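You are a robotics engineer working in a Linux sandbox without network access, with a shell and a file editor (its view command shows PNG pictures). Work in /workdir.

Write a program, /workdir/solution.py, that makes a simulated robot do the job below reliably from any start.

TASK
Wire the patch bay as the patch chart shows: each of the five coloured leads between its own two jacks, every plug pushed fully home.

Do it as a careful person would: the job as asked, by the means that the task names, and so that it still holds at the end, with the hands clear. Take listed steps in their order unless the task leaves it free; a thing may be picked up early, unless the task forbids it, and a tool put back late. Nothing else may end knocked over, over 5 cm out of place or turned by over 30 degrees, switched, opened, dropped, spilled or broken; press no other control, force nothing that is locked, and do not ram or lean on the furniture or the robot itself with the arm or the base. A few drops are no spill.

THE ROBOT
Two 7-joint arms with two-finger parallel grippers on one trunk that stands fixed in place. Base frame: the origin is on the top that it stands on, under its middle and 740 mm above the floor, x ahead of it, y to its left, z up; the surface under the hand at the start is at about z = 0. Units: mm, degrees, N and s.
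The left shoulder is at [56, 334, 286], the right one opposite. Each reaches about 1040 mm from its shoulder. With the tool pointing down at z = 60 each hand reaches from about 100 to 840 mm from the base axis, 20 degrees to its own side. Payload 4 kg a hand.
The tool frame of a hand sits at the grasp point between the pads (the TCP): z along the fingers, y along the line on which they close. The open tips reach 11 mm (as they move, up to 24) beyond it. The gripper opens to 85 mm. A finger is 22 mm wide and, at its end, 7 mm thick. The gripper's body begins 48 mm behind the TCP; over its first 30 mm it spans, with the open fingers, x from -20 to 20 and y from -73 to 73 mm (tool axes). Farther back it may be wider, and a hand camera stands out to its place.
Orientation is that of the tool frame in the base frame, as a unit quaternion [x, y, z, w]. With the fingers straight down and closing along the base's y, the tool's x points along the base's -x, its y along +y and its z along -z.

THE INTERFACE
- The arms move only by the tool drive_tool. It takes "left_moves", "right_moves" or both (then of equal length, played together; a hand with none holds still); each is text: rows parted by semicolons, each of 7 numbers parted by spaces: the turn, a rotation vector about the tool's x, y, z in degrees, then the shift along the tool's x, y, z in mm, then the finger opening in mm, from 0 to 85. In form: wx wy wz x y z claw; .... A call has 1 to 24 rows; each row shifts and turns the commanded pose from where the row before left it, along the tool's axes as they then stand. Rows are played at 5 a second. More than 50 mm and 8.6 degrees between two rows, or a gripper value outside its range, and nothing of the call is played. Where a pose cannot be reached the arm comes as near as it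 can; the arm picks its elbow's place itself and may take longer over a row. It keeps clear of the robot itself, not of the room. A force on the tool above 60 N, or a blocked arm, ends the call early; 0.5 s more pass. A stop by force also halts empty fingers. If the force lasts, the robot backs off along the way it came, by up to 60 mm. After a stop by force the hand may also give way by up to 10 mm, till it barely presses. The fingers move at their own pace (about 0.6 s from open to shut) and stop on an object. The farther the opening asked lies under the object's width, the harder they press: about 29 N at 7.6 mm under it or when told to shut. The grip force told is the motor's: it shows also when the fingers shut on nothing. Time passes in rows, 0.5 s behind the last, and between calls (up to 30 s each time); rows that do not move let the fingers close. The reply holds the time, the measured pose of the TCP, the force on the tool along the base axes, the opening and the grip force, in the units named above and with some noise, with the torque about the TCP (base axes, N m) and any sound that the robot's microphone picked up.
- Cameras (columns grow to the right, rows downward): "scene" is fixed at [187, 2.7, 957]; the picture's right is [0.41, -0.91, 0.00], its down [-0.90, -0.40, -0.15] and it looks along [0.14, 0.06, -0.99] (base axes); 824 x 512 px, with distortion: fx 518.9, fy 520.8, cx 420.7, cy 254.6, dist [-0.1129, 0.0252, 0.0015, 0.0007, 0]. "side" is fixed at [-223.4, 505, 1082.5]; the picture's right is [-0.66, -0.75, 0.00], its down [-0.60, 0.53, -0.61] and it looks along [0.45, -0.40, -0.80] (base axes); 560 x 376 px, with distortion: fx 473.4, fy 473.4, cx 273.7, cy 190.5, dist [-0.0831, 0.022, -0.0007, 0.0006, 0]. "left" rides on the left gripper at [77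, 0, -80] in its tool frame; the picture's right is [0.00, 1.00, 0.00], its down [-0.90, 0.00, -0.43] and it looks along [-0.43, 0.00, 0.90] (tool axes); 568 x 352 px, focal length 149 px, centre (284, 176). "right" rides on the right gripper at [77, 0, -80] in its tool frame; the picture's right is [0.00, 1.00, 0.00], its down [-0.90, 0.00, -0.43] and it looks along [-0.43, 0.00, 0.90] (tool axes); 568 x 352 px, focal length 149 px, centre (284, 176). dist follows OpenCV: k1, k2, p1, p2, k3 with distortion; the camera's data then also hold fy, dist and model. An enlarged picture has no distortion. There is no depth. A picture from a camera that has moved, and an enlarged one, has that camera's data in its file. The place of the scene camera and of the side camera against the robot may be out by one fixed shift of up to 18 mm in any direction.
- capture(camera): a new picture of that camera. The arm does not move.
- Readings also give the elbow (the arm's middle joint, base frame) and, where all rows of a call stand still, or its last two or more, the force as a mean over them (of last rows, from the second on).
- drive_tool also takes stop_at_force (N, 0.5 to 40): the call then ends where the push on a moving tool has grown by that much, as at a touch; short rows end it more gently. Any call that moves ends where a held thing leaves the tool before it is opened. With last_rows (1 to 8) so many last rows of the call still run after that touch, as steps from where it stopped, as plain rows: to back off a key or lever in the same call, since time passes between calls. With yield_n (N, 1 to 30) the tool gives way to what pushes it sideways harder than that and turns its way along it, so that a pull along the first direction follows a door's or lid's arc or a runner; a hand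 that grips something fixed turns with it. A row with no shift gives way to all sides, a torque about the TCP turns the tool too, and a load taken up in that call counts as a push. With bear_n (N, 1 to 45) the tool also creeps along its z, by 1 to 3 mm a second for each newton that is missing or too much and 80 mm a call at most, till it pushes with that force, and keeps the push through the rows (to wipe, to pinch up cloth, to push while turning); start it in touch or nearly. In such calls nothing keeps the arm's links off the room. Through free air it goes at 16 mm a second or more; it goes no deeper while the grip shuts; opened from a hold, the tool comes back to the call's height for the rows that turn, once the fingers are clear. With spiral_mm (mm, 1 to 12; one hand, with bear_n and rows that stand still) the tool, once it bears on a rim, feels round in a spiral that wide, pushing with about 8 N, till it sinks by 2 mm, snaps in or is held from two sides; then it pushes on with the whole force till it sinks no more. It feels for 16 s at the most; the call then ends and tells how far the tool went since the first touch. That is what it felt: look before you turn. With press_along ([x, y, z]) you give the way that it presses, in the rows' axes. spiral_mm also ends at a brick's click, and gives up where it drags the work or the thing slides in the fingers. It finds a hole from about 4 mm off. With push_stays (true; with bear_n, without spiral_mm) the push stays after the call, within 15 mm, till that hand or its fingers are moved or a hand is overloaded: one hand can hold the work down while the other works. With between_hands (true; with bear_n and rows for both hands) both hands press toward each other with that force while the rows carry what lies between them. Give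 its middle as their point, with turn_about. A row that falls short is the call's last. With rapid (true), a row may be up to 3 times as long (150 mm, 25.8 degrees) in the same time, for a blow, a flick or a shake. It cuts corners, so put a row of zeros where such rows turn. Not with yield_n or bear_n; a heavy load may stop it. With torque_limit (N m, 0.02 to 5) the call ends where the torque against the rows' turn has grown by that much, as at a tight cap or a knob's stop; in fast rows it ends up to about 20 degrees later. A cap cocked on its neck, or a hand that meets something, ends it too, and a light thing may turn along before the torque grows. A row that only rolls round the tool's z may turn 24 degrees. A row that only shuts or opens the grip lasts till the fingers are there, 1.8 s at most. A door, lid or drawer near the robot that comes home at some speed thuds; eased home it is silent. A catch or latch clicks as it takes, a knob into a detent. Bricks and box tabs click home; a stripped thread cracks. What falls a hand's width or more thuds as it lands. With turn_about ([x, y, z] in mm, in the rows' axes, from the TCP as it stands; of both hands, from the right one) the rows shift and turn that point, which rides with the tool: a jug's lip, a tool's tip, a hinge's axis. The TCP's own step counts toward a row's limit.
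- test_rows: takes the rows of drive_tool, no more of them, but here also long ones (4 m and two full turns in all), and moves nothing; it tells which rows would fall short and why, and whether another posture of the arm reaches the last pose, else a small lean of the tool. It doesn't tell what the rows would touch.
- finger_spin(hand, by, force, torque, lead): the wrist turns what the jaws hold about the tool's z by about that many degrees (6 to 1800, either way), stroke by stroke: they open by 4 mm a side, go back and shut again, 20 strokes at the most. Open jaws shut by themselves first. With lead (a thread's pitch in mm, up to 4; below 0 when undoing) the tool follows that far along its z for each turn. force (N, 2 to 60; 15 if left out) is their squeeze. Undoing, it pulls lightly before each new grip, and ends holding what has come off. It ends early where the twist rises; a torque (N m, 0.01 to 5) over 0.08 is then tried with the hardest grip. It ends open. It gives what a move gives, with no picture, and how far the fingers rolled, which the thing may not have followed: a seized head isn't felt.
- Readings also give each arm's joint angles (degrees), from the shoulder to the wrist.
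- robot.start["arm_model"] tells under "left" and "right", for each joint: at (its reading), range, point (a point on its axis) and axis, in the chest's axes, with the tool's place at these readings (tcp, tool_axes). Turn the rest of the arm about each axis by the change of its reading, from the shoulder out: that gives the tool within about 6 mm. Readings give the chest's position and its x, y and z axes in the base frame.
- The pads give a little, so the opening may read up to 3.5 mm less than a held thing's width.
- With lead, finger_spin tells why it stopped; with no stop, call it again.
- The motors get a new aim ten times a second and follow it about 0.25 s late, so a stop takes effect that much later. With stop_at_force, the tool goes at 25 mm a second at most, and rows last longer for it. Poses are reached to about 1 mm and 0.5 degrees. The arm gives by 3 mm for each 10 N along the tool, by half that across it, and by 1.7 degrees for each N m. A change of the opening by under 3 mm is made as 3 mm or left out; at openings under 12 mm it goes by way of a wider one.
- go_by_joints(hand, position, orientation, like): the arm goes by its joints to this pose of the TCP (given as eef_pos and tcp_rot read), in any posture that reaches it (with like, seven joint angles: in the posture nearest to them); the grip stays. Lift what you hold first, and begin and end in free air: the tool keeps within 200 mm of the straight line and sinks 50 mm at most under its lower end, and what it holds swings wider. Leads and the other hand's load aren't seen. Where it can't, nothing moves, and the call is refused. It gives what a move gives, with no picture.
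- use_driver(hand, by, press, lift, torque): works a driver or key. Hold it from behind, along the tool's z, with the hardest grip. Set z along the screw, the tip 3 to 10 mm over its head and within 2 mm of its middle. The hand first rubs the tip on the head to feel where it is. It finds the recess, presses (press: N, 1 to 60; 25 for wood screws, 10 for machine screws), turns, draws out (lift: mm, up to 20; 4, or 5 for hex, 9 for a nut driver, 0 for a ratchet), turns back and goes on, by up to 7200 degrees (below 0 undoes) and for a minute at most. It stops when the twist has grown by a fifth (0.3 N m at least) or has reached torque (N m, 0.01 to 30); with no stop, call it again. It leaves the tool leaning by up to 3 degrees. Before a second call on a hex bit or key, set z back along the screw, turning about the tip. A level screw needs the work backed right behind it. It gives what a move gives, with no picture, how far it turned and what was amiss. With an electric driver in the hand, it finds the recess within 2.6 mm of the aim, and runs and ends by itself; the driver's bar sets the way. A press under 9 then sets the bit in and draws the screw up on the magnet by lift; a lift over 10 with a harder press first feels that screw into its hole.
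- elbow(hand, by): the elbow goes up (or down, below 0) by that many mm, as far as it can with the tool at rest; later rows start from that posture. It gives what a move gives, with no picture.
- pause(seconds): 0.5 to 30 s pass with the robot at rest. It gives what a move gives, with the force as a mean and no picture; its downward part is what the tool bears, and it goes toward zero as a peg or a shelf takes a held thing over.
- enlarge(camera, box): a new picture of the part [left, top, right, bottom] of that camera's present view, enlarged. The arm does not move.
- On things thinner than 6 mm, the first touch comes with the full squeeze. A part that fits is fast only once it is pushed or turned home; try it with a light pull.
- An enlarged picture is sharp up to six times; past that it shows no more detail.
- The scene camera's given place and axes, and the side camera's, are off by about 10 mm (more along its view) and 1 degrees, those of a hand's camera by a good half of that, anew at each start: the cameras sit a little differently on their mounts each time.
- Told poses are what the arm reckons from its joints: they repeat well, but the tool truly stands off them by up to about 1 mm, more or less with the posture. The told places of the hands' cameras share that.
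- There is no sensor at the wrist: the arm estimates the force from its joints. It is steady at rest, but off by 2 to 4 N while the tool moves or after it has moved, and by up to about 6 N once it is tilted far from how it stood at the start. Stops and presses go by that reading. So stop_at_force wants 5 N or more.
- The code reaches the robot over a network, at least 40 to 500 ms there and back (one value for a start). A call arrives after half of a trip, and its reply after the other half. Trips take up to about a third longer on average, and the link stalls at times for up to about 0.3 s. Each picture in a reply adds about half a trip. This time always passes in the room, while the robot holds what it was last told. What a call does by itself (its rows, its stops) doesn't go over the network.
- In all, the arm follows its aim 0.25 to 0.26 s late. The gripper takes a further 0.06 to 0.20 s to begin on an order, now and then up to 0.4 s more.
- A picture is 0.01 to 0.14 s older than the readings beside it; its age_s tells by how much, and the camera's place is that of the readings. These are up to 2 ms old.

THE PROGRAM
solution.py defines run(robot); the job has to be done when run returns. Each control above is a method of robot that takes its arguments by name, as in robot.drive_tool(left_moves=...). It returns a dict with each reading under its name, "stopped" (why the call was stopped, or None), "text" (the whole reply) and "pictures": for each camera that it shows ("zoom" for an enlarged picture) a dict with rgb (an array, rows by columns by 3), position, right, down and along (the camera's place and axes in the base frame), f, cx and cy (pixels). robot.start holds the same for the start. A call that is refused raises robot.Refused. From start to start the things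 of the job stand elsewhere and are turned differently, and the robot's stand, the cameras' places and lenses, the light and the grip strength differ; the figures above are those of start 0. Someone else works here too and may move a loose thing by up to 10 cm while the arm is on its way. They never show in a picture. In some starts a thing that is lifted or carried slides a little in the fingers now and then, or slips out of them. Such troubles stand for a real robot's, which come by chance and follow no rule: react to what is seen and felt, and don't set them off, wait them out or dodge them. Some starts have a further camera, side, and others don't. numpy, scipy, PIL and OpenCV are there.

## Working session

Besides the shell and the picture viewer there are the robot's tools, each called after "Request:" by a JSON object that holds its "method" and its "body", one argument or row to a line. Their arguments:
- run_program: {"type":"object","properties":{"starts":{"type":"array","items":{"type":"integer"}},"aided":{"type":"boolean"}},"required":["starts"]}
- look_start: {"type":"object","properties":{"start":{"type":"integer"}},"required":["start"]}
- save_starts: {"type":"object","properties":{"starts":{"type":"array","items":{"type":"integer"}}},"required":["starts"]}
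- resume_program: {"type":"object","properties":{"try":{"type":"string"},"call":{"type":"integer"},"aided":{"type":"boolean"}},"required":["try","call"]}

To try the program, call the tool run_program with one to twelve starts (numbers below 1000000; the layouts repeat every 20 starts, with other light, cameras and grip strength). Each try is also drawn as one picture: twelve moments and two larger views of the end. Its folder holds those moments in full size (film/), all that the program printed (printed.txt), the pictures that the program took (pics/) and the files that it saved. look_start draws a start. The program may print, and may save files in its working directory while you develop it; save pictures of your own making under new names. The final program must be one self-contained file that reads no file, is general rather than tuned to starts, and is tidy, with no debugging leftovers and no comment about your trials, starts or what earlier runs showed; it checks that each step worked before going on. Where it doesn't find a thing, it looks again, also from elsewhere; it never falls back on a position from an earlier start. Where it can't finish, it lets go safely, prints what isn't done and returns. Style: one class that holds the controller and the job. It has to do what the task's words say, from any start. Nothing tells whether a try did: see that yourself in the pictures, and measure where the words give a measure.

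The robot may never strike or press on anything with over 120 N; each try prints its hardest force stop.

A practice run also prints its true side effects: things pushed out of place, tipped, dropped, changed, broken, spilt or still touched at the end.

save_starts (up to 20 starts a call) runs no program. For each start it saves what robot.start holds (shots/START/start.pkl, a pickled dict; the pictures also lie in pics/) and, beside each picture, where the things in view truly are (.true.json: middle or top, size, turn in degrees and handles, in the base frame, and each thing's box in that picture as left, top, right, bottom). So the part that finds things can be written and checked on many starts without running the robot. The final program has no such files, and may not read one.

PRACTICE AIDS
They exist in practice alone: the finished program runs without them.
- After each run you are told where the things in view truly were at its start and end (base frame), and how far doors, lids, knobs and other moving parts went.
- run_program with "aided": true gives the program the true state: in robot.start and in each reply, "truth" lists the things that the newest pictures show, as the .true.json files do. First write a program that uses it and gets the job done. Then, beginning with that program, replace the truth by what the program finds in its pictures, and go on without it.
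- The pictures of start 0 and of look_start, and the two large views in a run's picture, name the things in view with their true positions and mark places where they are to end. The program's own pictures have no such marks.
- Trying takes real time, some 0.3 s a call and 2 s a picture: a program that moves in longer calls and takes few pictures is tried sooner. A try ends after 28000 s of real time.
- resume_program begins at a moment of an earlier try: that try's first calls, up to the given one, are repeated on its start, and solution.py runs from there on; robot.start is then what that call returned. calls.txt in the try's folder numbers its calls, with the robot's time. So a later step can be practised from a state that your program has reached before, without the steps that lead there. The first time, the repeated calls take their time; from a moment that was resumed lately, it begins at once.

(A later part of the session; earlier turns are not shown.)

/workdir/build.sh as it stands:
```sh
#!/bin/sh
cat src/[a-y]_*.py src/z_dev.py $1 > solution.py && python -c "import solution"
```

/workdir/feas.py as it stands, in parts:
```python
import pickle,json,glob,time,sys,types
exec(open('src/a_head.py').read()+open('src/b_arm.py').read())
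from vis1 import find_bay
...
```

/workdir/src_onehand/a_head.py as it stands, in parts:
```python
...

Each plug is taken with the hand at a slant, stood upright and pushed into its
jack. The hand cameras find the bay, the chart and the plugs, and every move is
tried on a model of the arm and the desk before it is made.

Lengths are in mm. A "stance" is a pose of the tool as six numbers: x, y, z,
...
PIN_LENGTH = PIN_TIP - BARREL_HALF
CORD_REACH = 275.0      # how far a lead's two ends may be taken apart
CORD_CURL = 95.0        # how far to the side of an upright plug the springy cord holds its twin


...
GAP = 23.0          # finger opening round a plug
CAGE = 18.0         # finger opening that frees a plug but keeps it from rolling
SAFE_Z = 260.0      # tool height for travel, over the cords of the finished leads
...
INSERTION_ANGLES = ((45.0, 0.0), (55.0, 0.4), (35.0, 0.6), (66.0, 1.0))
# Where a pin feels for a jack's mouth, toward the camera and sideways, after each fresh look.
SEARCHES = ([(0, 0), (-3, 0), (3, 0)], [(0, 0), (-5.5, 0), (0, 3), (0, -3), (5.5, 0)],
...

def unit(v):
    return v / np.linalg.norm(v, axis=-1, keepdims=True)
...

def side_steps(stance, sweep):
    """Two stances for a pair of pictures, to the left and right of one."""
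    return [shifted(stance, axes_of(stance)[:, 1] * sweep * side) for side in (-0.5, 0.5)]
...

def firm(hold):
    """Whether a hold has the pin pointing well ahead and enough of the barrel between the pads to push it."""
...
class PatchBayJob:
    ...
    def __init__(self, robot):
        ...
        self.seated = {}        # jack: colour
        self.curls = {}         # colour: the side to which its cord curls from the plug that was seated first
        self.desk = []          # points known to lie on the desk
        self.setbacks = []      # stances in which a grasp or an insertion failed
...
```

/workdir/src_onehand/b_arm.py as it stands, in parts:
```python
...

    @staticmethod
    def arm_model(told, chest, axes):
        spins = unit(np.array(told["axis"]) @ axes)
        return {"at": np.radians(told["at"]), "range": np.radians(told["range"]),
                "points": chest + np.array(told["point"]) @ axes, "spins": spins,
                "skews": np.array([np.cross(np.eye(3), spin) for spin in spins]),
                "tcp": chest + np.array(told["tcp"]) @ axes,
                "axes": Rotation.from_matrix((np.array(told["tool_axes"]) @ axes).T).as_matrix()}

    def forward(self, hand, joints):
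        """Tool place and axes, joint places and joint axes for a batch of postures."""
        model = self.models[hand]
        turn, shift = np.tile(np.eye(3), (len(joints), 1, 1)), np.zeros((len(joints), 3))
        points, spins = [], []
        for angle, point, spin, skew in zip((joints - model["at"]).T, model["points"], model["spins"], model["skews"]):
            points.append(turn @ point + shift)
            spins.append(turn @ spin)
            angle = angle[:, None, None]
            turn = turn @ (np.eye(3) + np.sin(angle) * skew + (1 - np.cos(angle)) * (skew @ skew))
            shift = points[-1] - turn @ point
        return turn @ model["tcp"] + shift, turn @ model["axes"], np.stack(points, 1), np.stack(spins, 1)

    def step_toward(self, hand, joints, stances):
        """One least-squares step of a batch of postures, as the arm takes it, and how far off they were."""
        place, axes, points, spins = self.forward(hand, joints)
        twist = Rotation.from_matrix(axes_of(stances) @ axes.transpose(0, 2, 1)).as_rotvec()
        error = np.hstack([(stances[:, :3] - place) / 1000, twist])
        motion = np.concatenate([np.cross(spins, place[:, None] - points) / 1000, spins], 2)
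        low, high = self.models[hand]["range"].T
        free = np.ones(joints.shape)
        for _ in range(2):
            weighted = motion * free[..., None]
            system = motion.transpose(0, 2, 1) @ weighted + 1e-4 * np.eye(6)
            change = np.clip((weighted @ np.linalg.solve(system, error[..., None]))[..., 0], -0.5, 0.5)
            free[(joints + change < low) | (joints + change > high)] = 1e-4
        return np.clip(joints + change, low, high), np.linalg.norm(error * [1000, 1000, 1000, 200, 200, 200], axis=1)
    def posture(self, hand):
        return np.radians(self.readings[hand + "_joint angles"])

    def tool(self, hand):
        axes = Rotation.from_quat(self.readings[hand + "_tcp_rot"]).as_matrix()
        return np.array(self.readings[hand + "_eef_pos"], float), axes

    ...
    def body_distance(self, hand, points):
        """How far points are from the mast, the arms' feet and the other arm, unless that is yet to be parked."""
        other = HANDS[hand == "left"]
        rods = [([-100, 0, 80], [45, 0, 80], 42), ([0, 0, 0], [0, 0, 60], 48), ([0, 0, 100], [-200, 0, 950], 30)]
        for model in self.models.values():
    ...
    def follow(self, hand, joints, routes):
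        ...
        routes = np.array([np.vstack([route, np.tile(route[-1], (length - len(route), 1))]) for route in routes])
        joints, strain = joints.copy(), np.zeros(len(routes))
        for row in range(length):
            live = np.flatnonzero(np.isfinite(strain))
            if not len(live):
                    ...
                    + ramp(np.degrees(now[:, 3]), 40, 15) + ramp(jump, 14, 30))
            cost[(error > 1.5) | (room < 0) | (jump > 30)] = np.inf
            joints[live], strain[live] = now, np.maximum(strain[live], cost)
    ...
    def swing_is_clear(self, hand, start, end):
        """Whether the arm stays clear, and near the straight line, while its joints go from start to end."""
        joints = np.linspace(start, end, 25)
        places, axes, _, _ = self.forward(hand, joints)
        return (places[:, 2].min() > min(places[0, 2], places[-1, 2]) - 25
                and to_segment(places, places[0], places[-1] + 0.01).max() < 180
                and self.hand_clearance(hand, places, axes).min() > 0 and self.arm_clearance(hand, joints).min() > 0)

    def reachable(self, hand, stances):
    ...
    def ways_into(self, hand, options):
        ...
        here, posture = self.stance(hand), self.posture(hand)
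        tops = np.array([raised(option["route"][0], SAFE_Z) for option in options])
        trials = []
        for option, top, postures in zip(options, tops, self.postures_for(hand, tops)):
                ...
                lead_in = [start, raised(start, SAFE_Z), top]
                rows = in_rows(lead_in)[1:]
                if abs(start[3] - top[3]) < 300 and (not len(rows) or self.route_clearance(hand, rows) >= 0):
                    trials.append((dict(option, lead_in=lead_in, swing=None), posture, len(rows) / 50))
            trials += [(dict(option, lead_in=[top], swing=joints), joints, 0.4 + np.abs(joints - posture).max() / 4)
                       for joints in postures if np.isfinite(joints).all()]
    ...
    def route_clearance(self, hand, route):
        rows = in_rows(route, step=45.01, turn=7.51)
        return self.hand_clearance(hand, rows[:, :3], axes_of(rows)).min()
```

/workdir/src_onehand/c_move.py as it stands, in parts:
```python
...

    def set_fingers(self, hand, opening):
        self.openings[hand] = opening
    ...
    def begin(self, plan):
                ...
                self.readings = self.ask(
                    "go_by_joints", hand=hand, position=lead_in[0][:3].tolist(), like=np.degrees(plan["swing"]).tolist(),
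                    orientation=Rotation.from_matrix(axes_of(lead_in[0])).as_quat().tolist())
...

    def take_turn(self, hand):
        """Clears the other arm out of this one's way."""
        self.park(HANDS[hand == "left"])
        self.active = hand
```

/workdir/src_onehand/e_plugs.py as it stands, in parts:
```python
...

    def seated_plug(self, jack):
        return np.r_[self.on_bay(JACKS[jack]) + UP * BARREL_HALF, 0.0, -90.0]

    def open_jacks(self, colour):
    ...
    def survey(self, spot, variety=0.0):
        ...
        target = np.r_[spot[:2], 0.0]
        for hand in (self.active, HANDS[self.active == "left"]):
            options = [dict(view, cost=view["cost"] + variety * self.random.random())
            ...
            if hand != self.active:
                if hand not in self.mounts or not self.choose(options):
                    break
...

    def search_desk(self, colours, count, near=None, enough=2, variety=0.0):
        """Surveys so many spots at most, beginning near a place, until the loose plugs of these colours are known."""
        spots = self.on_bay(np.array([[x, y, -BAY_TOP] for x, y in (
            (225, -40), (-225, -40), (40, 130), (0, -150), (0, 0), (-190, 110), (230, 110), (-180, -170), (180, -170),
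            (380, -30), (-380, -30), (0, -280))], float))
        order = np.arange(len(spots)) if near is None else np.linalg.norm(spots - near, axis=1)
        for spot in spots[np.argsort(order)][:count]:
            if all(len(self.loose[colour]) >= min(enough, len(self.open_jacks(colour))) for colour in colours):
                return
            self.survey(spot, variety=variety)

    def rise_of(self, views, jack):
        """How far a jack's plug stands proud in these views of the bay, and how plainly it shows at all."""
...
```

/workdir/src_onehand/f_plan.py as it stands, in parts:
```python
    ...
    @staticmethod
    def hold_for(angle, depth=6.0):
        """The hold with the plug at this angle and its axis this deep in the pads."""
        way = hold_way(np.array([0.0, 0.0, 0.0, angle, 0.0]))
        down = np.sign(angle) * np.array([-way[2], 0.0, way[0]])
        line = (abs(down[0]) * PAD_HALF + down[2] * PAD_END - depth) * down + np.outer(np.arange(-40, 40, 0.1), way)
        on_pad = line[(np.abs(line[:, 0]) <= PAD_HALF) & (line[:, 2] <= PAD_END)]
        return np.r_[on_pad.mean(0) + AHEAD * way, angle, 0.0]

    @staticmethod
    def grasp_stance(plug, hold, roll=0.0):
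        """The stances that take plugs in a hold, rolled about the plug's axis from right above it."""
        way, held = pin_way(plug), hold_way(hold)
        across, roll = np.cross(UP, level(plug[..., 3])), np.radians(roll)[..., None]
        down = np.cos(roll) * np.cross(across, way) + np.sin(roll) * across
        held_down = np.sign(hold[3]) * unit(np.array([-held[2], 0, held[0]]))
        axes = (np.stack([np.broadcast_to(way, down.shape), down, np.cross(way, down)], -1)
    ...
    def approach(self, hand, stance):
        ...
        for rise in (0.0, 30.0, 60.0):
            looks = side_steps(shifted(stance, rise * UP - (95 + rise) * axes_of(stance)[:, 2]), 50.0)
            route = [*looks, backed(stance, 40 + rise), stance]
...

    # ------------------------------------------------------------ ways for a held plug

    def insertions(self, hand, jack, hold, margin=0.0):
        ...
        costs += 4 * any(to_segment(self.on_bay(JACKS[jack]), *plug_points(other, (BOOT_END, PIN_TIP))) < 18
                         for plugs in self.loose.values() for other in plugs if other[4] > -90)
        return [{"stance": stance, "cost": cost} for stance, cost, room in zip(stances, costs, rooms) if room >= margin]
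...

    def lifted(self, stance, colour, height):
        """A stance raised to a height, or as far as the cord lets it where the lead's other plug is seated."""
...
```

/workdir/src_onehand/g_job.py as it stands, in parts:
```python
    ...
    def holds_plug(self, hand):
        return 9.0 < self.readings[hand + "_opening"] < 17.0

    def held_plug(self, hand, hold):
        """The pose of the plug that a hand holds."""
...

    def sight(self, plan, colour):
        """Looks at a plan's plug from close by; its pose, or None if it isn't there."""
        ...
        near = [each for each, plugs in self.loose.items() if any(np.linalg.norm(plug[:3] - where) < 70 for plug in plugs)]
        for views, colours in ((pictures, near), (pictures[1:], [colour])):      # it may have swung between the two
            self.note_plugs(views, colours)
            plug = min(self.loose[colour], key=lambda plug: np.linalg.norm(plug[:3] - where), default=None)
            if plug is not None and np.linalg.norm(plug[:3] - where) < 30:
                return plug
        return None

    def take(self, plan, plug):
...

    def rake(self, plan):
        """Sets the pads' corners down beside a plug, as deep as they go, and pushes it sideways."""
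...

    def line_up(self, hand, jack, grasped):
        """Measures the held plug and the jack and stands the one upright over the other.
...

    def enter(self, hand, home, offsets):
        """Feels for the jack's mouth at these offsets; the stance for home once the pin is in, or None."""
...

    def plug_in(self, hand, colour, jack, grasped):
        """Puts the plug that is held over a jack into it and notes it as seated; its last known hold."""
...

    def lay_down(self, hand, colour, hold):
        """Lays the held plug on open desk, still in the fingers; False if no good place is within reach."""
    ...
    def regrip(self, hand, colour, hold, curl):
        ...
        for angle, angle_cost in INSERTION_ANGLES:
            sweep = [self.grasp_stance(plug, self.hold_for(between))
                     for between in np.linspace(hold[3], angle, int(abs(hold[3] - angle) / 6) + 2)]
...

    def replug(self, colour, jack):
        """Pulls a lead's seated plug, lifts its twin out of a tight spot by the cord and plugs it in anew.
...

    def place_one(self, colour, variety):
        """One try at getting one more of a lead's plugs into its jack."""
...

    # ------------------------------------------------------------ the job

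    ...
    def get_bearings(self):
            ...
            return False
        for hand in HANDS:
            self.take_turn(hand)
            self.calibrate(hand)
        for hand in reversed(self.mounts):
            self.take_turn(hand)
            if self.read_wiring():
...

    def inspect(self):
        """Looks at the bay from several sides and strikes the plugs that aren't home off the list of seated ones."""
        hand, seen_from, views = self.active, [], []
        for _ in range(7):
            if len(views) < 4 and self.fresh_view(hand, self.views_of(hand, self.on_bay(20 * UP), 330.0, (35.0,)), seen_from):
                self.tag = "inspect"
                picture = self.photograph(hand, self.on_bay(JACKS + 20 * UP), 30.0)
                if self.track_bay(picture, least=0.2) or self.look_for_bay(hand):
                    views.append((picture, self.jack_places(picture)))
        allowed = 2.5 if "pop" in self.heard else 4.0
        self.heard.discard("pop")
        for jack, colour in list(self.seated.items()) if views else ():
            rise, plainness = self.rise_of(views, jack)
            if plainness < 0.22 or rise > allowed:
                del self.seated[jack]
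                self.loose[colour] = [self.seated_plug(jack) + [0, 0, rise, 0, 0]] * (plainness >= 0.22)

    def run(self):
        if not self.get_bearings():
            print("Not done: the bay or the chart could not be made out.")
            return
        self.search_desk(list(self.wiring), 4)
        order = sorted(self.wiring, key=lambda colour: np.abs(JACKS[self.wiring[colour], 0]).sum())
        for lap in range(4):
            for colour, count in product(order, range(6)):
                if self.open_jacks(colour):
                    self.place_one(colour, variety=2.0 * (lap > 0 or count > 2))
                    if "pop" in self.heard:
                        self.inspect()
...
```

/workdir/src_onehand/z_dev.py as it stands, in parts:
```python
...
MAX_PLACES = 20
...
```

```bash
cd /workdir; python - <<'EOF'
from ed import *
# ---- head
sub('a_head.py','''Each plug is taken with the hand at a slant, stood upright and pushed into its
jack. The hand cameras find the bay, the chart and the plugs, and every move is
tried on a model of the arm and the desk before it is made.
''','''One hand lifts a lead by a plug and the other catches that plug's twin as it
hangs. Both hold them at a slant, stand them upright and push them into their
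jacks in turn. The hand cameras find the bay, the chart and the plugs, and every
move is tried on a model of the arms and the desk before it is made.
''')
sub('a_head.py','''CORD_REACH = 275.0      # how far a lead's two ends may be taken apart
CORD_CURL = 95.0        # how far to the side of an upright plug the springy cord holds its twin
''','''HANG = np.array([64.0, 0.0, 293.0])     # from a hanging plug to the tool that holds its twin upright
''')
between('a_head.py','CAGE = 18.0','# Where a pin feels','''WIDE_GAP = 40.0     # finger opening round a hanging plug
SAFE_Z = 260.0      # tool height for travel, over the cords of the finished leads
CATCH_Z = 245.0     # height at which a plug hangs clear of those cords
CATCH_AWAY = 150.0  # how far from the jack of its twin a plug is caught
HOVER = 82.0        # a held pin's height over the bay while it is lined up

# Angles between the fingers and a plug, each with a cost; from 90 on it has to be caught anew for its jack.
GRASP_ANGLES = ((45.0, 0.0), (55.0, 0.4), (35.0, 0.8), (66.0, 1.5), (90.0, 5.0), (110.0, 5.5), (135.0, 6.0))
''')
sub('a_head.py','''        self.curls = {}         # colour: the side to which its cord curls from the plug that was seated first
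''','''        self.proud = {}         # jack: how far the plug in it is from home
''')
sub('a_head.py','''def unit(v):''','''def other_than(hand):
    return HANDS[hand == "left"]


def unit(v):''')
sub('a_head.py','''def side_steps(''','''def drawn_back(stance, far):
    """A stance drawn back along the fingers."""
    return shifted(stance, -far * axes_of(stance)[:, 2])


def side_steps(''')
sub('a_head.py','''def firm(hold):''','''def hold_for(angle, depth=6.0):
    """The hold with the plug at this angle and its axis this deep in the pads."""
    way = hold_way(np.array([0.0, 0.0, 0.0, angle, 0.0]))
    down = np.array([-way[2], 0.0, way[0]])
    line = (abs(down[0]) * PAD_HALF + down[2] * PAD_END - depth) * down + np.outer(np.arange(-40, 40, 0.1), way)
    on_pad = line[(np.abs(line[:, 0]) <= PAD_HALF) & (line[:, 2] <= PAD_END)]
    return np.r_[on_pad.mean(0) + AHEAD * way, angle, 0.0]


CATCH_HOLD = hold_for(45.0, 9.0)


def firm(hold):''')
# ---- arm
sub('b_arm.py','''        other = HANDS[hand == "left"]
''','''        other = other_than(hand)
''')
sub('b_arm.py','''        joints, strain = joints.copy(), np.zeros(len(routes))
''','''        joints, strain = joints.copy(), np.zeros(len(routes))
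        tightest = min(self.arm_clearance(hand, self.posture(hand)[None])[0] - 3, 0)
''')
sub('b_arm.py','(room < 0) | (jump > 30)','(room < tightest) | (jump > 30)')
sub('b_arm.py','''        """Whether the arm stays clear, and near the straight line, while its joints go from start to end."""''',
'''        """Whether the arm stays clear, and near the straight line, while its joints go from start to end.

        A hand that holds a lead has to keep pointing down, or the cord would fall over it.
        """''')
sub('b_arm.py','''                and to_segment(places, places[0], places[-1] + 0.01).max() < 180
''','''                and to_segment(places, places[0], places[-1] + 0.01).max() < 180
                and (axes[:, 2, 2].max() < -0.3 or not self.holds_plug(hand))
''')
sub('b_arm.py','''        tops = np.array([raised(option["route"][0], SAFE_Z) for option in options])
''','''        tightest = min(self.route_clearance(hand, [here]) - 3, 0)
        tops = np.array([raised(option["route"][0], SAFE_Z) for option in options])
''')
sub('b_arm.py','''                rows = in_rows(lead_in)[1:]
                if abs(start[3] - top[3]) < 300 and (not len(rows) or self.route_clearance(hand, rows) >= 0):
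                    trials.append((dict(option, lead_in=lead_in, swing=None), posture, len(rows) / 50))
''','''                if abs(start[3] - top[3]) < 300 and self.route_clearance(hand, lead_in) >= tightest:
                    trials.append((dict(option, lead_in=lead_in, swing=None), posture, len(in_rows(lead_in)) / 50))
''')
sub('b_arm.py','''        rows = in_rows(route, step=45.01, turn=7.51)
''','''        rows = in_rows(route)
''')
# ---- move
between('c_move.py','    def take_turn(',None,'''    def take_turn(self, hand):
        """Clears the other arm out of this one's way."""
        self.active = other_than(hand)
        self.park(self.active)
        self.active = hand
''')
sub('c_move.py','''    def set_fingers(self, hand, opening):''','''    def play(self, hand, routes, costs, **how):
        """Goes along the cheapest of these routes that the arm can play; False if it can't, or did not arrive."""
        way = self.playable(hand, [{"route": route, "cost": cost} for route, cost in zip(routes, costs)])
        return bool(way) and self.move(hand, way["route"], **how)

    def set_fingers(self, hand, opening):''')
# ---- plugs
sub('e_plugs.py','(self.active, HANDS[self.active == "left"])','(self.active, other_than(self.active))')
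sub('e_plugs.py','if hand not in self.mounts or not self.choose(options):','if not self.choose(options):')
sub('e_plugs.py','''    def seated_plug(self, jack):
        return np.r_[self.on_bay(JACKS[jack]) + UP * BARREL_HALF, 0.0, -90.0]
''','''    def find_hanging(self, pictures, colour, near, reach):
        """The plug that a pair of pictures shows hanging pin down within reach of a place; or None."""
        fit_of, _ = self.plug_scorer(pictures, colour)

        def posed(trials):
            """Plug poses for places and tilts toward x and y."""
            return np.column_stack([trials[:, :3], heading_of(trials[:, 3:]), np.hypot(*trials[:, 3:].T) - 90])

        def score(sharpness):
            return lambda trials: fit_of(posed(trials), sharpness) - ramp(np.hypot(*trials[:, 3:].T), 25, 60)

        def polish(start):
            rough, _ = self.search(score(0), start, [3, 3, 4, 6, 6], rounds=7, count=120)
            return self.search(score(1), rough, [0.7, 0.7, 0.7, 2, 2], rounds=9, count=100)

        spots = (near + grid((reach, reach), 5).reshape(-1, 1, 3) + np.outer(np.arange(-48, 65, 8), UP)).reshape(-1, 3)
        trials = np.pad(spots, ((0, 0), (0, 2)))
        fits, found = fit_of(posed(trials)), []
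        for _ in range(5):
            start = trials[np.argmax(fits)]
            found.append(polish(start))
            fits[np.linalg.norm(trials - start, axis=1) < 16] = -np.inf
        best, edges = max(found, key=lambda pair: pair[1])
        self.last_hang = (posed(best[None])[0], fit_of(posed(best[None]))[0], edges, sorted(e for _, e in found))
        return posed(best[None])[0] if edges > 1.1 else None

    def seated_plug(self, jack):
        return np.r_[self.on_bay(JACKS[jack]) + UP * (BARREL_HALF + self.proud.get(jack, 0.0)), 0.0, -90.0]
''')
sub('e_plugs.py','''    def search_desk(self, colours, count, near=None, enough=2, variety=0.0):
        """Surveys so many spots at most, beginning near a place, until the loose plugs of these colours are known."""
''','''    def search_desk(self, colours, count, enough, variety=0.0):
        """Surveys so many spots at most, until enough of the loose plugs of each of these colours are known."""
''')
sub('e_plugs.py','''        order = np.arange(len(spots)) if near is None else np.linalg.norm(spots - near, axis=1)
        for spot in spots[np.argsort(order)][:count]:
            if all(len(self.loose[colour]) >= min(enough, len(self.open_jacks(colour))) for colour in colours):
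''','''        for spot in spots[:count]:
            if all(len(self.loose[colour]) >= enough for colour in colours):
''')
# ---- plan
between('f_plan.py','    @staticmethod\n    def hold_for','    @staticmethod\n    def grasp_stance','')
sub('f_plan.py','self.hold_for','hold_for',0)
sub('f_plan.py','held_down = np.sign(hold[3]) * unit(','held_down = unit(')
sub('f_plan.py','shifted(stance, rise * UP - (95 + rise) * axes_of(stance)[:, 2])','shifted(drawn_back(stance, 95 + rise), rise * UP)')
sub('f_plan.py','''    # ------------------------------------------------------------ ways for a held plug
''','''    def picks(self, hand, plugs):
        """Options that take one of these plugs from where it rests."""
        return [{"hand": hand, "plug": plug, "grasp": grasp, "cost": cost + grasp["cost"],
                 "route": [*grasp["route"], shifted(grasp["stance"], 120 * UP)]}
                for plug, (angle, cost) in product(plugs, GRASP_ANGLES) for grasp in self.best_grasps(hand, plug, angle, 4)]

    @staticmethod
    def catch_route(plug, heading):
        """The stances from afar, by the two for a look at a hanging plug, to its grasp from one side."""
        x, y, z = pin_way(plug) @ turned(heading)
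        slant, lean = np.degrees(np.arctan2([x, y], -z))
        stance = stance_with(held_point(CATCH_HOLD), plug[:3], heading, slant - CATCH_HOLD[3], lean)
        return [drawn_back(stance, 190), *side_steps(drawn_back(stance, 100), 80.0), drawn_back(stance, 50), stance]

    # ------------------------------------------------------------ ways for a held plug
''')
sub('f_plan.py','''                         for plugs in self.loose.values() for other in plugs if other[4] > -90)''','''                         for plugs in self.loose.values() for other in plugs)''')
between('f_plan.py','    def lifted(',None,'''    @staticmethod
    def hanger(spot, heading):
        """The stance in which a held plug's twin hangs at a spot."""
        return np.r_[spot + turned(heading) @ HANG, heading, 0.0, -45.0]

    def showings(self, hand, colour, hold):
        """Options that hold a lead up so that the other hand can catch its free plug and each can go to its jack."""
        other, side = other_than(hand), 1 if hand == "left" else -1
        mine = firm(hold) and self.homes(hand, colour, hold) or self.homes(hand, colour, CATCH_HOLD)
        theirs, options = self.homes(other, colour, CATCH_HOLD, 2.0), []
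        for way in mine:
            home, pairs = way["stance"], []
            for twin_way, lower in product(theirs, (0, 40, 80)):
                heading = twin_way["stance"][3]
                apart = level(home[3]) - level(heading)
                if twin_way["jack"] != way["jack"] and np.linalg.norm(apart) > 1.5 and side * apart[1] > 0.5:
                    spot = self.on_bay(JACKS[way["jack"]]) * [1, 1, 0] + CATCH_AWAY * level(heading) + (CATCH_Z - lower) * UP
                    stance = stance_with(held_point(CATCH_HOLD), spot, heading, -CATCH_HOLD[3])
                    cost = way["cost"] + twin_way["cost"] + 2 - side * apart[1] + lower / 30 + 2 * self.setback_cost(stance[None])[0]
                    pairs.append({"hand": hand, "jack": way["jack"], "spot": spot, "stance": stance, "cost": cost,
                                  "route": [self.hanger(spot, home[3]), raised(self.over(home), spot[2] + 20), home]})
            options += sorted(pairs, key=lambda pair: pair["cost"])[:6]
        return self.keep_reachable(other, options)

    def catches(self, hand, colour, showing):
        """Options that take the plug which the other hand lets hang, and go on to its jack."""
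        plug, planned, options = np.r_[showing["spot"], 0.0, -90.0], showing["stance"][3], []
        homes = [way for way in self.homes(hand, colour, CATCH_HOLD, 2.0) if way["jack"] != showing["jack"]]
        for turn, way in product((0, -20, 20, -40, 40), homes):
            route = self.catch_route(plug, planned + turn)
            cost = way["cost"] + abs(turn) / 20 + self.setback_cost(route[-1][None])[0]
            options += [{"hand": hand, "route": [*route, raised(self.over(home), plug[2] + 20), home],
                         "cost": cost + abs(home[3] - planned - turn) / 60} for home in self.windings(way["stance"], planned)]
        return options
''')
# ---- job
between('g_job.py','    def held_plug(','    def sight(','')
sub('g_job.py','''        for views, colours in ((pictures, near), (pictures[1:], [colour])):      # it may have swung between the two
            self.note_plugs(views, colours)
            plug = min(self.loose[colour], key=lambda plug: np.linalg.norm(plug[:3] - where), default=None)
            if plug is not None and np.linalg.norm(plug[:3] - where) < 30:
                return plug
        return None
''','''        self.note_plugs(pictures, near)
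        plug = min(self.loose[colour], key=lambda plug: np.linalg.norm(plug[:3] - where), default=None)
        return plug if plug is not None and np.linalg.norm(plug[:3] - where) < 30 else None
''')
between('g_job.py','    def rake(','    def line_up(','''    def catch(self, hand, colour, showing):
        """Grasps the plug that hangs from the other hand; whether it holds it."""
        self.active = hand
        plan = self.choose(self.catches(hand, colour, showing))
        self.set_fingers(hand, WIDE_GAP)
        if plan and self.begin(plan):
            route, where, reach = plan["route"], showing["spot"], 80.0
            for _ in range(4):
                self.ask("pause", seconds=6)
                pictures = self.take_pair(hand, route[1:3], where + [[0, 0, 30], [0, 0, -50]], reach)
                plug = self.find_hanging(pictures, colour, where, reach) if pictures else None
                if plug is None:
                    break
                off, where, reach = np.linalg.norm(plug[:3] - where), plug[:3], 30.0
                route = self.catch_route(plug, route[0][3])
                if off < 25 and self.play(hand, [route[3:5]], [0], step=12.0):
                    self.set_fingers(hand, 0.0)
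                    if self.holds_plug(hand):
                        return True
                    self.set_fingers(hand, WIDE_GAP)
                    self.move(hand, [route[3]], step=12.0)
            self.play(hand, [route[:1]], [0])
        self.setbacks.append(showing["stance"])
        return False

    def let_go(self, hand):
        """Opens the fingers and draws the hand back along them, out of any cord, and up."""
        self.set_fingers(hand, GAP)
        here = self.stance(hand)
        backs = [shifted(drawn_back(here, far), 12 * UP) for far in (150, 110, 70, 35, 0)]
        if not self.play(hand, [[back, raised(back, SAFE_Z)] for back in backs], range(0, 10, 2), step=25.0):
            self.move(hand, [raised(self.stance(hand), SAFE_Z)], step=25.0)

    def lift(self, hand):
        """Slowly draws a lead up by its held plug, as nearly straight and as high as the arm can."""
        here = self.stance(hand)
        inward = unit((self.models[hand]["points"][1] - here[:3]) * [1, 1, 0])
        routes, costs = [], []
        for height, far, slant in product((480.0, 420.0, 360.0, 280.0), (0, 70, 140), (here[5], 0.0, -45.0)):
            top = raised(shifted(here, far * inward), height)
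            routes.append([shifted(here, 100 * UP), np.r_[top[:4], 0.0, slant]])
            costs.append((480 - height) / 50 + far / 100 + abs(slant - here[5]) / 200)
        self.play(hand, routes, costs, stop_at_force=18)

    def lay_down(self, hand):
        """Lowers a held lead to the desk, where plugs have lain before, and lets go of it."""
        here = self.stance(hand)
        ends = [np.r_[spot, 35.0, here[3] + turn, 0, 0] for spot in self.desk[:20] for turn in (0, -60, 60)]
        others = [plug[:3] for plugs in self.loose.values() for plug in plugs]
        costs = [np.linalg.norm(end - here) / 200 + 3 * ramp(self.room_distance(end[:3]), 90, 30)
                 + 3 * any(np.linalg.norm(end[:3] - other) < 90 for other in others) for end in ends]
        self.play(hand, [[raised(here, 420), raised(end, 420), end] for end in ends], costs, step=25.0)
        self.let_go(hand)

''')
between('g_job.py','    def line_up(','    def enter(','''    def stand_over(self, hand, jack, hold):
        """The route that stands a held plug over a jack and takes it home; None if there is no room."""
        here = self.stance(hand)
        way = self.playable(hand, [
            {"route": [raised(self.over(home), min(here[2], CATCH_Z + 100)), self.over(home), home],
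             "cost": way["cost"] + abs(home[3] - here[3]) / 25}
            for way in self.insertions(hand, jack, hold) for home in self.windings(way["stance"], here[3])])
        return way and way["route"]

    def line_up(self, hand, jack, grasped):
        """Stands the held plug over a jack, as both measure; the stance in which it will be home, or None."""
        route = self.stand_over(hand, jack, grasped) if firm(grasped) else None
        for _ in range(4):
            if not (route and self.move(hand, route[:2], step=30.0) and self.holds_plug(hand)):
                break
            hold = self.measure_hold(hand, grasped)
            if hold is None and self.move(hand, [shifted(self.stance(hand), 30 * UP)]):
                hold = self.measure_hold(hand, grasped)
            if hold is None or not firm(hold):
                break
            picture = self.photograph(hand, self.on_bay(JACKS[jack]), 85.0)
            if not (self.track_bay(picture, least=0.2) or self.look_for_bay(hand)):
                break
            route = self.stand_over(hand, jack, hold)
            miss = route and route[1] - self.stance(hand)
            if route and np.linalg.norm(miss[:2]) < 25 and np.linalg.norm(miss[3:]) < 9:
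                return shifted(route[2], self.jack_places(picture)[jack] - self.on_bay(JACKS[jack]))
        return None

''')
between('g_job.py','    def plug_in(','    # ------------------------------------------------------------ the job','''    def plug_in(self, hand, colour, jack, hold):
        """Puts a held plug into a jack; whether it went home."""
        for count, offsets in enumerate(SEARCHES):
            home = self.line_up(hand, jack, hold)
            if home is None:
                break
            aim = self.enter(hand, home, offsets)
            if aim is not None and self.push_home(hand, aim):
                self.seated[jack] = colour
                return True
            self.setbacks += [home] * (count > 0)
            self.move(hand, [raised(self.stance(hand), self.over(home)[2])], step=15.0)
        return False

    def hand_over(self, hand, low):
        """Brings a hand to a low stance and raises the other until the lead can hang from that one."""
        other = other_than(hand)
        self.play(hand, [[np.r_[low[:3], self.stance(hand)[3] + wrap(low[3] - self.stance(hand)[3]), low[4:]]]], [0], step=30.0)
        self.active = other
        tops = [self.hanger(self.tool(hand)[0] - slack * UP, self.stance(other)[3]) for slack in (50, 100, 150)]
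        self.play(other, [[top] for top in tops], range(0, 9, 3), step=30.0)
        self.active = hand

    def seat_first(self, colour, hold):
        """Has the free hand catch the held plug's twin, and seats one of the two.

        The hand that holds the lead afterwards is the active one; gives its hold.
        """
        for _ in range(5):
            hand, other = self.active, other_than(self.active)
            self.take_turn(hand)
            showing = self.holds_plug(hand) and self.choose(self.showings(hand, colour, hold))
            if not (showing and self.begin(showing) and self.holds_plug(hand)):
                break
            caught = self.catch(other, colour, showing)
            self.active = hand
            if caught:
                done = self.plug_in(hand, colour, showing["jack"], hold)
                if not done and not self.holds_plug(other):
                    continue
                if not done:
                    self.hand_over(hand, showing["route"][1])
                self.let_go(hand)
                self.take_turn(other)
                hold = CATCH_HOLD
                if done:
                    break
        return hold

    def best_pick(self, plugs):
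        """The cheapest plan of either hand to take one of these plugs, with that hand ready; or None."""
        hand, other = self.active, other_than(self.active)
        plan = self.choose(self.picks(hand, plugs))
        if not plan or plan["cost"] > 2.5:
            options = self.picks(other, plugs)
            better = self.choose(options)
            if better and (not plan or better["cost"] < plan["cost"] - 1):
                self.take_turn(other)
                plan = self.choose(options)
        if plan and self.openings[self.active] != GAP:
            self.set_fingers(self.active, GAP)
        return plan

    def take_loose(self, colour, variety):
        """Finds a lead on the desk and grasps one of its plugs; the hold, or None."""
        self.search_desk([colour], 12, 1, variety)
        if len(self.loose[colour]) == 1:
            self.survey(self.loose[colour][0], variety)
        plan = self.best_pick(self.loose[colour])
        if not plan:
            self.loose[colour] = []
            return None
        plug = self.sight(plan, colour)
        hold = None if plug is None else self.take(plan, plug)
        if hold is None:
            self.setbacks.append(plan["route"][3])
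            self.survey(plan["plug"], variety)
        return hold

    def take_seated(self, jack):
        """Pulls a plug out of its jack; the hold, or None."""
        colour = self.seated.pop(jack)
        plan = self.best_pick([self.seated_plug(jack)])
        if plan and self.begin(plan):
            self.look_for_bay(self.active)
            hold = self.take(plan, self.seated_plug(jack))
            if hold is not None:
                self.move(self.active, [shifted(self.stance(self.active), (PIN_LENGTH + 15) * UP)], step=8.0)
                if self.holds_plug(self.active):
                    self.heard.discard("pop")
                    self.proud.pop(jack, None)
                    return hold
                self.let_go(self.active)
            self.setbacks.append(plan["route"][3])
        self.seated[jack] = colour
        self.inspect()
        return None

    def wire(self, colour, variety):
        """One try at getting a lead into its jacks; a lead that is partly in is pulled and plugged anew."""
        taken = sorted(set(self.wiring[colour]) & set(self.seated), key=lambda jack: jack not in self.proud)
        hold = self.take_seated(taken[0]) if taken else self.take_loose(colour, variety)
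        if hold is None:
            return
        self.loose[colour] = []
        if len(taken) < 2:
            self.lift(self.active)
            hold = self.seat_first(colour, hold)
        hand, jacks = self.active, self.open_jacks(colour)
        if len(jacks) == 2 and self.holds_plug(hand):
            self.lay_down(hand)
            return
        if len(jacks) == 1 and self.holds_plug(hand) and not self.plug_in(hand, colour, jacks[0], hold):
            self.play(hand, [[shifted(self.stance(hand), -drop * UP)] for drop in (70, 45, 20)], range(3), stop_at_force=7)
        self.let_go(hand)

    def is_wired(self, colour):
        return all(jack in self.seated and jack not in self.proud for jack in self.wiring[colour])

''')
sub('g_job.py','''        for hand in HANDS:
            self.take_turn(hand)
            self.calibrate(hand)
        for hand in reversed(self.mounts):
''','''        for hand in 2 * HANDS:
            if hand not in self.mounts:
                self.take_turn(hand)
                self.calibrate(hand)
        for hand in reversed(self.mounts) if len(self.mounts) == 2 else ():
''')
between('g_job.py','    def inspect(',None,'''    def inspect(self):
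        """Looks at the bay from several sides and notes the plugs that have left their jacks or stand proud."""
        hand, seen_from, views = self.active, [], []
        self.take_turn(hand)
        for _ in range(7):
            if len(views) < 4 and self.fresh_view(hand, self.views_of(hand, self.on_bay(20 * UP), 330.0, (35.0,)), seen_from):
                self.tag = "inspect"
                picture = self.photograph(hand, self.on_bay(JACKS + 20 * UP), 30.0)
                if self.track_bay(picture, least=0.2) or self.look_for_bay(hand):
                    views.append((picture, self.jack_places(picture)))
        allowed = 2.5 if "pop" in self.heard else 4.0
        self.heard.discard("pop")
        for jack in list(self.seated) if views else ():
            rise, plainness = self.rise_of(views, jack)
            self.proud.pop(jack, None)
            if plainness < 0.22:
                del self.seated[jack]
            elif rise > allowed:
                self.proud[jack] = rise

    def run(self):
        if not self.get_bearings():
            print("Not done: the bay or the chart could not be made out.")
            return
        self.search_desk(self.wiring, 4, 2)
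        order = sorted(self.wiring, key=lambda colour: np.abs(JACKS[self.wiring[colour], 0]).sum())
        for lap in range(4):
            for colour, count in product(order, range(3)):
                if not self.is_wired(colour):
                    self.wire(colour, variety=2.0 * (lap + count > 1))
                    if "pop" in self.heard:
                        self.inspect()
            self.inspect()
            if all(map(self.is_wired, order)):
                break
        self.park(self.active)
        for colour in order:
            if not self.is_wired(colour):
                print(f"Not done: the {colour} lead is not home in both of its jacks.")
''')
# ---- dev
sub('z_dev.py','setbacks curls','setbacks proud')
sub('z_dev.py','MAX_PLACES = 20','MAX_PLACES = 10')
between('z_dev.py','    def place_one(','    def sight(','''    def wire(self, colour, variety=0.0):
        self.states[self.robot.n] = pickle.dumps({k: getattr(self, k) for k in self.STATE})
        self.places += 1
        if self.places > MAX_PLACES: raise RuntimeError("dev cap")
        self.colour = colour; self.say("WIRE", colour); super().wire(colour, variety)
    def best_pick(self, plugs):
        plan = super().best_pick(plugs)
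        if plan: self.say(" pick", plan["hand"], "cost %.1f" % plan["cost"], "angle", plan["grasp"]["hold"][3], "roll", plan["grasp"]["roll"], "head %.0f" % wrap(plan["route"][3][3] - self.bay[2]), "swing" * (plan["swing"] is not None))
        else: self.say(" NO PICK", plugs)
        return plan
    def begin(self, plan):
        r = super().begin(plan)
        if "spot" in plan: self.say(" show", plan["hand"], "jack", plan["jack"], "cost %.1f" % plan["cost"], "heads %.0f/%.0f" % (wrap(plan["route"][0][3] - self.bay[2]), wrap(plan["stance"][3] - self.bay[2])), "z", plan["spot"][2], "swing" * (plan["swing"] is not None), "" if r else "FAILED")
        elif not r: self.say("  BEGIN FAILED", plan["hand"], plan["swing"] is not None, self.stance(plan["hand"]), plan["route"][0], self.readings["stopped"])
        return r
    def park(self, hand):
        super().park(hand)
        if hand not in self.parked: self.say("  PARK FAILED", hand, self.stance(hand), self.readings[hand + "_joint angles"])
    def lift(self, hand):
        super().lift(hand)
        if self.readings["stopped"] or self.tool(hand)[0][2] < 400 or not self.holds_plug(hand): self.say("  LIFT", self.stance(hand), self.readings["stopped"], self.readings[hand + "_contact_force"], self.readings[hand + "_opening"])
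    def find_hanging(self, pictures, colour, near, reach):
        r = super().find_hanging(pictures, colour, near, reach); p, fit, edges, every = self.last_hang; tr = ""
        for q in self.pics[-2:]: q["tag"] = ("hang", colour, near, reach)
        for t in self.true_plugs(colour):
            d = plug_points(p, (10,))[0] - t["centre"]
            if t["centre"][2] < 400: tr = ("true tilt", t.get("tilt"), "err", d @ turned(self.stance(self.active)[3]))
        self.say("  hang", "NONE" * (r is None), "off", (p[:3] - near) @ turned(self.stance(self.active)[3]), "tilt %.0f fit %.2f edges %.2f" % (p[4] + 90, fit, edges), np.round(every, 2).tolist(), *tr); return r
    def catch(self, hand, colour, showing):
        r = super().catch(hand, colour, showing)
        if not r: self.say("  CATCH FAILED", self.trail[-5:])
        return r
    def hand_over(self, hand, low): self.say("  HAND OVER"); super().hand_over(hand, low)
    def take_seated(self, jack): self.say("  PULL", jack); return super().take_seated(jack)
''')
between('z_dev.py','    def replug(','    def rise_of(','')
sub('z_dev.py','if r[1] is None: self.say("  LINE UP','if r is None: self.say("  LINE UP')
between('z_dev.py','    def lay_down(','    def look_for_bay(','''    def lay_down(self, hand): super().lay_down(hand); self.say("  LAID DOWN", self.in_bay(self.tool(hand)[0]))
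''')
sub('z_dev.py','"STRUCK" * bool(old - set(self.seated)), old - set(self.seated) or "")','"STRUCK" * bool(old - set(self.seated)), old - set(self.seated) or "", self.proud or "")')
EOF
./build.sh; grep -n "HANG_Z\|CAGE\|CORD_\|INSERTION_ANGLES\|curl\|self.hold_for\|pin_tip" solution.py
cat > t_plan.py <<'EOF'
from dev import *
from t_col import plugs
B=pickle.load(open('bays.pkl','rb'))
def setup(i):
    J=job(i); J.bay=B[i]; J.chart,_=J.find_chart(list(J.robot.start['pictures'].values())); J.mounts={h:np.zeros(6) for h in HANDS}
    J.wiring={'green': [3, 8], 'blue': [2, 7], 'white': [1, 11], 'red': [0, 10], 'yellow': [5, 6]}
    for k,c,a in plugs(i): J.loose[k].append(np.r_[c[:2],7,heading_of(a),0]); J.desk.append(c[:2])
    return J
def fake(J):
    """Moves the model arms in place of the robot."""
    J.readings=dict(J.readings,stopped=None); J.log=[]
    def put(hand,q):
        p,a,_,_=J.forward(hand,q[None]); J.readings[hand+'_joint angles']=np.degrees(q); J.readings[hand+'_eef_pos']=p[0]; J.readings[hand+'_tcp_rot']=Rotation.from_matrix(a[0]).as_quat()
    def move(hand,stances,step=45.0,turn=7.5,**g):
        q=J.posture(hand)[None]
        for s in in_rows([J.stance(hand,stances[0][3]),*stances]):
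            for _ in range(4): q,e=J.step_toward(hand,q,s[None])
        put(hand,q[0])
        if e[0]>3: J.log.append('MISS%.0f'%e[0])
        return e[0]<3
    def ask(control,**k):
        if control=='go_by_joints': put(k['hand'],np.radians(k['like']))
        return J.readings
    def fingers(hand,o): J.openings[hand]=o; J.readings[hand+'_opening']=max(o,14)
    J.move,J.ask,J.set_fingers=move,ask,fingers
    park=J.park
    def park2(h):
        park(h)
        if h not in J.parked: J.log.append('PARKFAIL')
    J.park=park2
if __name__=='__main__':
  for i in map(int,sys.argv[1:]):
    J=setup(i); fake(J); print('start',i,flush=True)
    for h in HANDS: J.take_turn(h)
    rel=lambda s:'%.0f'%wrap(s[3]-J.bay[2])
    for k in J.wiring:
        t0=time.time(); line=f'  {k:7s}'
        try:
            pl=J.best_pick(J.loose[k]); h=J.active; o=other_than(h); hold=pl['grasp']['hold']
            line+=f"{h[0]} c{pl['cost']:.1f} a{hold[3]:.0f} r{pl['grasp']['roll']:.0f} h{rel(pl['route'][3])}"
            J.begin(pl); J.move(h,pl['route'][:4]); J.set_fingers(h,0); J.loose[k]=[]; J.lift(h); line+=f" lift{J.tool(h)[0][2]:.0f}"
            sh=J.choose(J.showings(h,k,hold)); line+=f" | show j{sh['jack']} c{sh['cost']:.1f} {rel(sh['route'][0])}/{rel(sh['stance'])} z{sh['spot'][2]:.0f}"+' sw'*(sh['swing'] is not None)
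            J.begin(sh); J.active=o; ca=J.choose(J.catches(o,k,sh)); line+=f" | catch c{ca['cost']:.1f} {rel(ca['route'][4])}"+' sw'*(ca['swing'] is not None)
            J.begin(ca); J.move(o,ca['route'][:5]); J.set_fingers(o,0); J.active=h
            r=J.stand_over(h,sh['jack'],hold); line+=f" | in {rel(r[2])}"; J.move(h,r); J.seated[sh['jack']]=k; J.let_go(h); J.take_turn(o)
            j=J.open_jacks(k)[0]; r=J.stand_over(o,j,CATCH_HOLD); line+=f" {rel(r[2])}"; J.move(o,r); J.seated[j]=k; J.let_go(o)
        except TypeError as e:
            line+=' FAILED'; J.loose[k]=[]; J.seated.update({j:k for j in J.wiring[k]})
            for h in HANDS: J.let_go(h); J.take_turn(h)
        print(line,' '.join(J.log),'%.0fs'%(time.time()-t0),flush=True); J.log.clear()
EOF
export OMP_NUM_THREADS=1 OPENBLAS_NUM_THREADS=1; python t_plan.py 4 1
```

```text
start 4
  green  l c1.7 a66 r0 h34 lift480 | show j3 c4.9 135/15 z205 sw FAILED  3s
  blue   r c0.9 a55 r0 h-79 lift480 FAILED  2s
  white  l c1.8 a55 r0 h-66 lift480 | show j1 c1.6 165/30 z245 sw | catch c1.5 30 sw | in 165 45  3s
  red    l c0.7 a45 r0 h-55 lift480 FAILED  3s
  yellow r c1.1 a45 r0 h-78 lift480 | show j5 c1.9 45/165 z245 sw | catch c1.7 165 | in 45 165  3s
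start 1
  green  l c1.2 a45 r0 h-9 lift480 | show j3 c1.3 -165/30 z245 sw | catch c2.4 -10 | in -165 -15  6s
  blue   r c0.2 a45 r0 h-78 lift480 FAILED  2s
  white  l c2.3 a55 r6 h-121 lift420 | show j11 c3.3 -135/90 z245 FAILED  3s
  red    l c0.4 a45 r0 h-132 lift480 | show j10 c6.0 -150/75 z205 | catch c6.6 35 sw | in -150 75  4s
  yellow r c1.2 a45 r0 h-85 lift480 | show j5 c1.5 30/-165 z245 sw | catch c2.1 -145 sw | in 30 -150  3s
```

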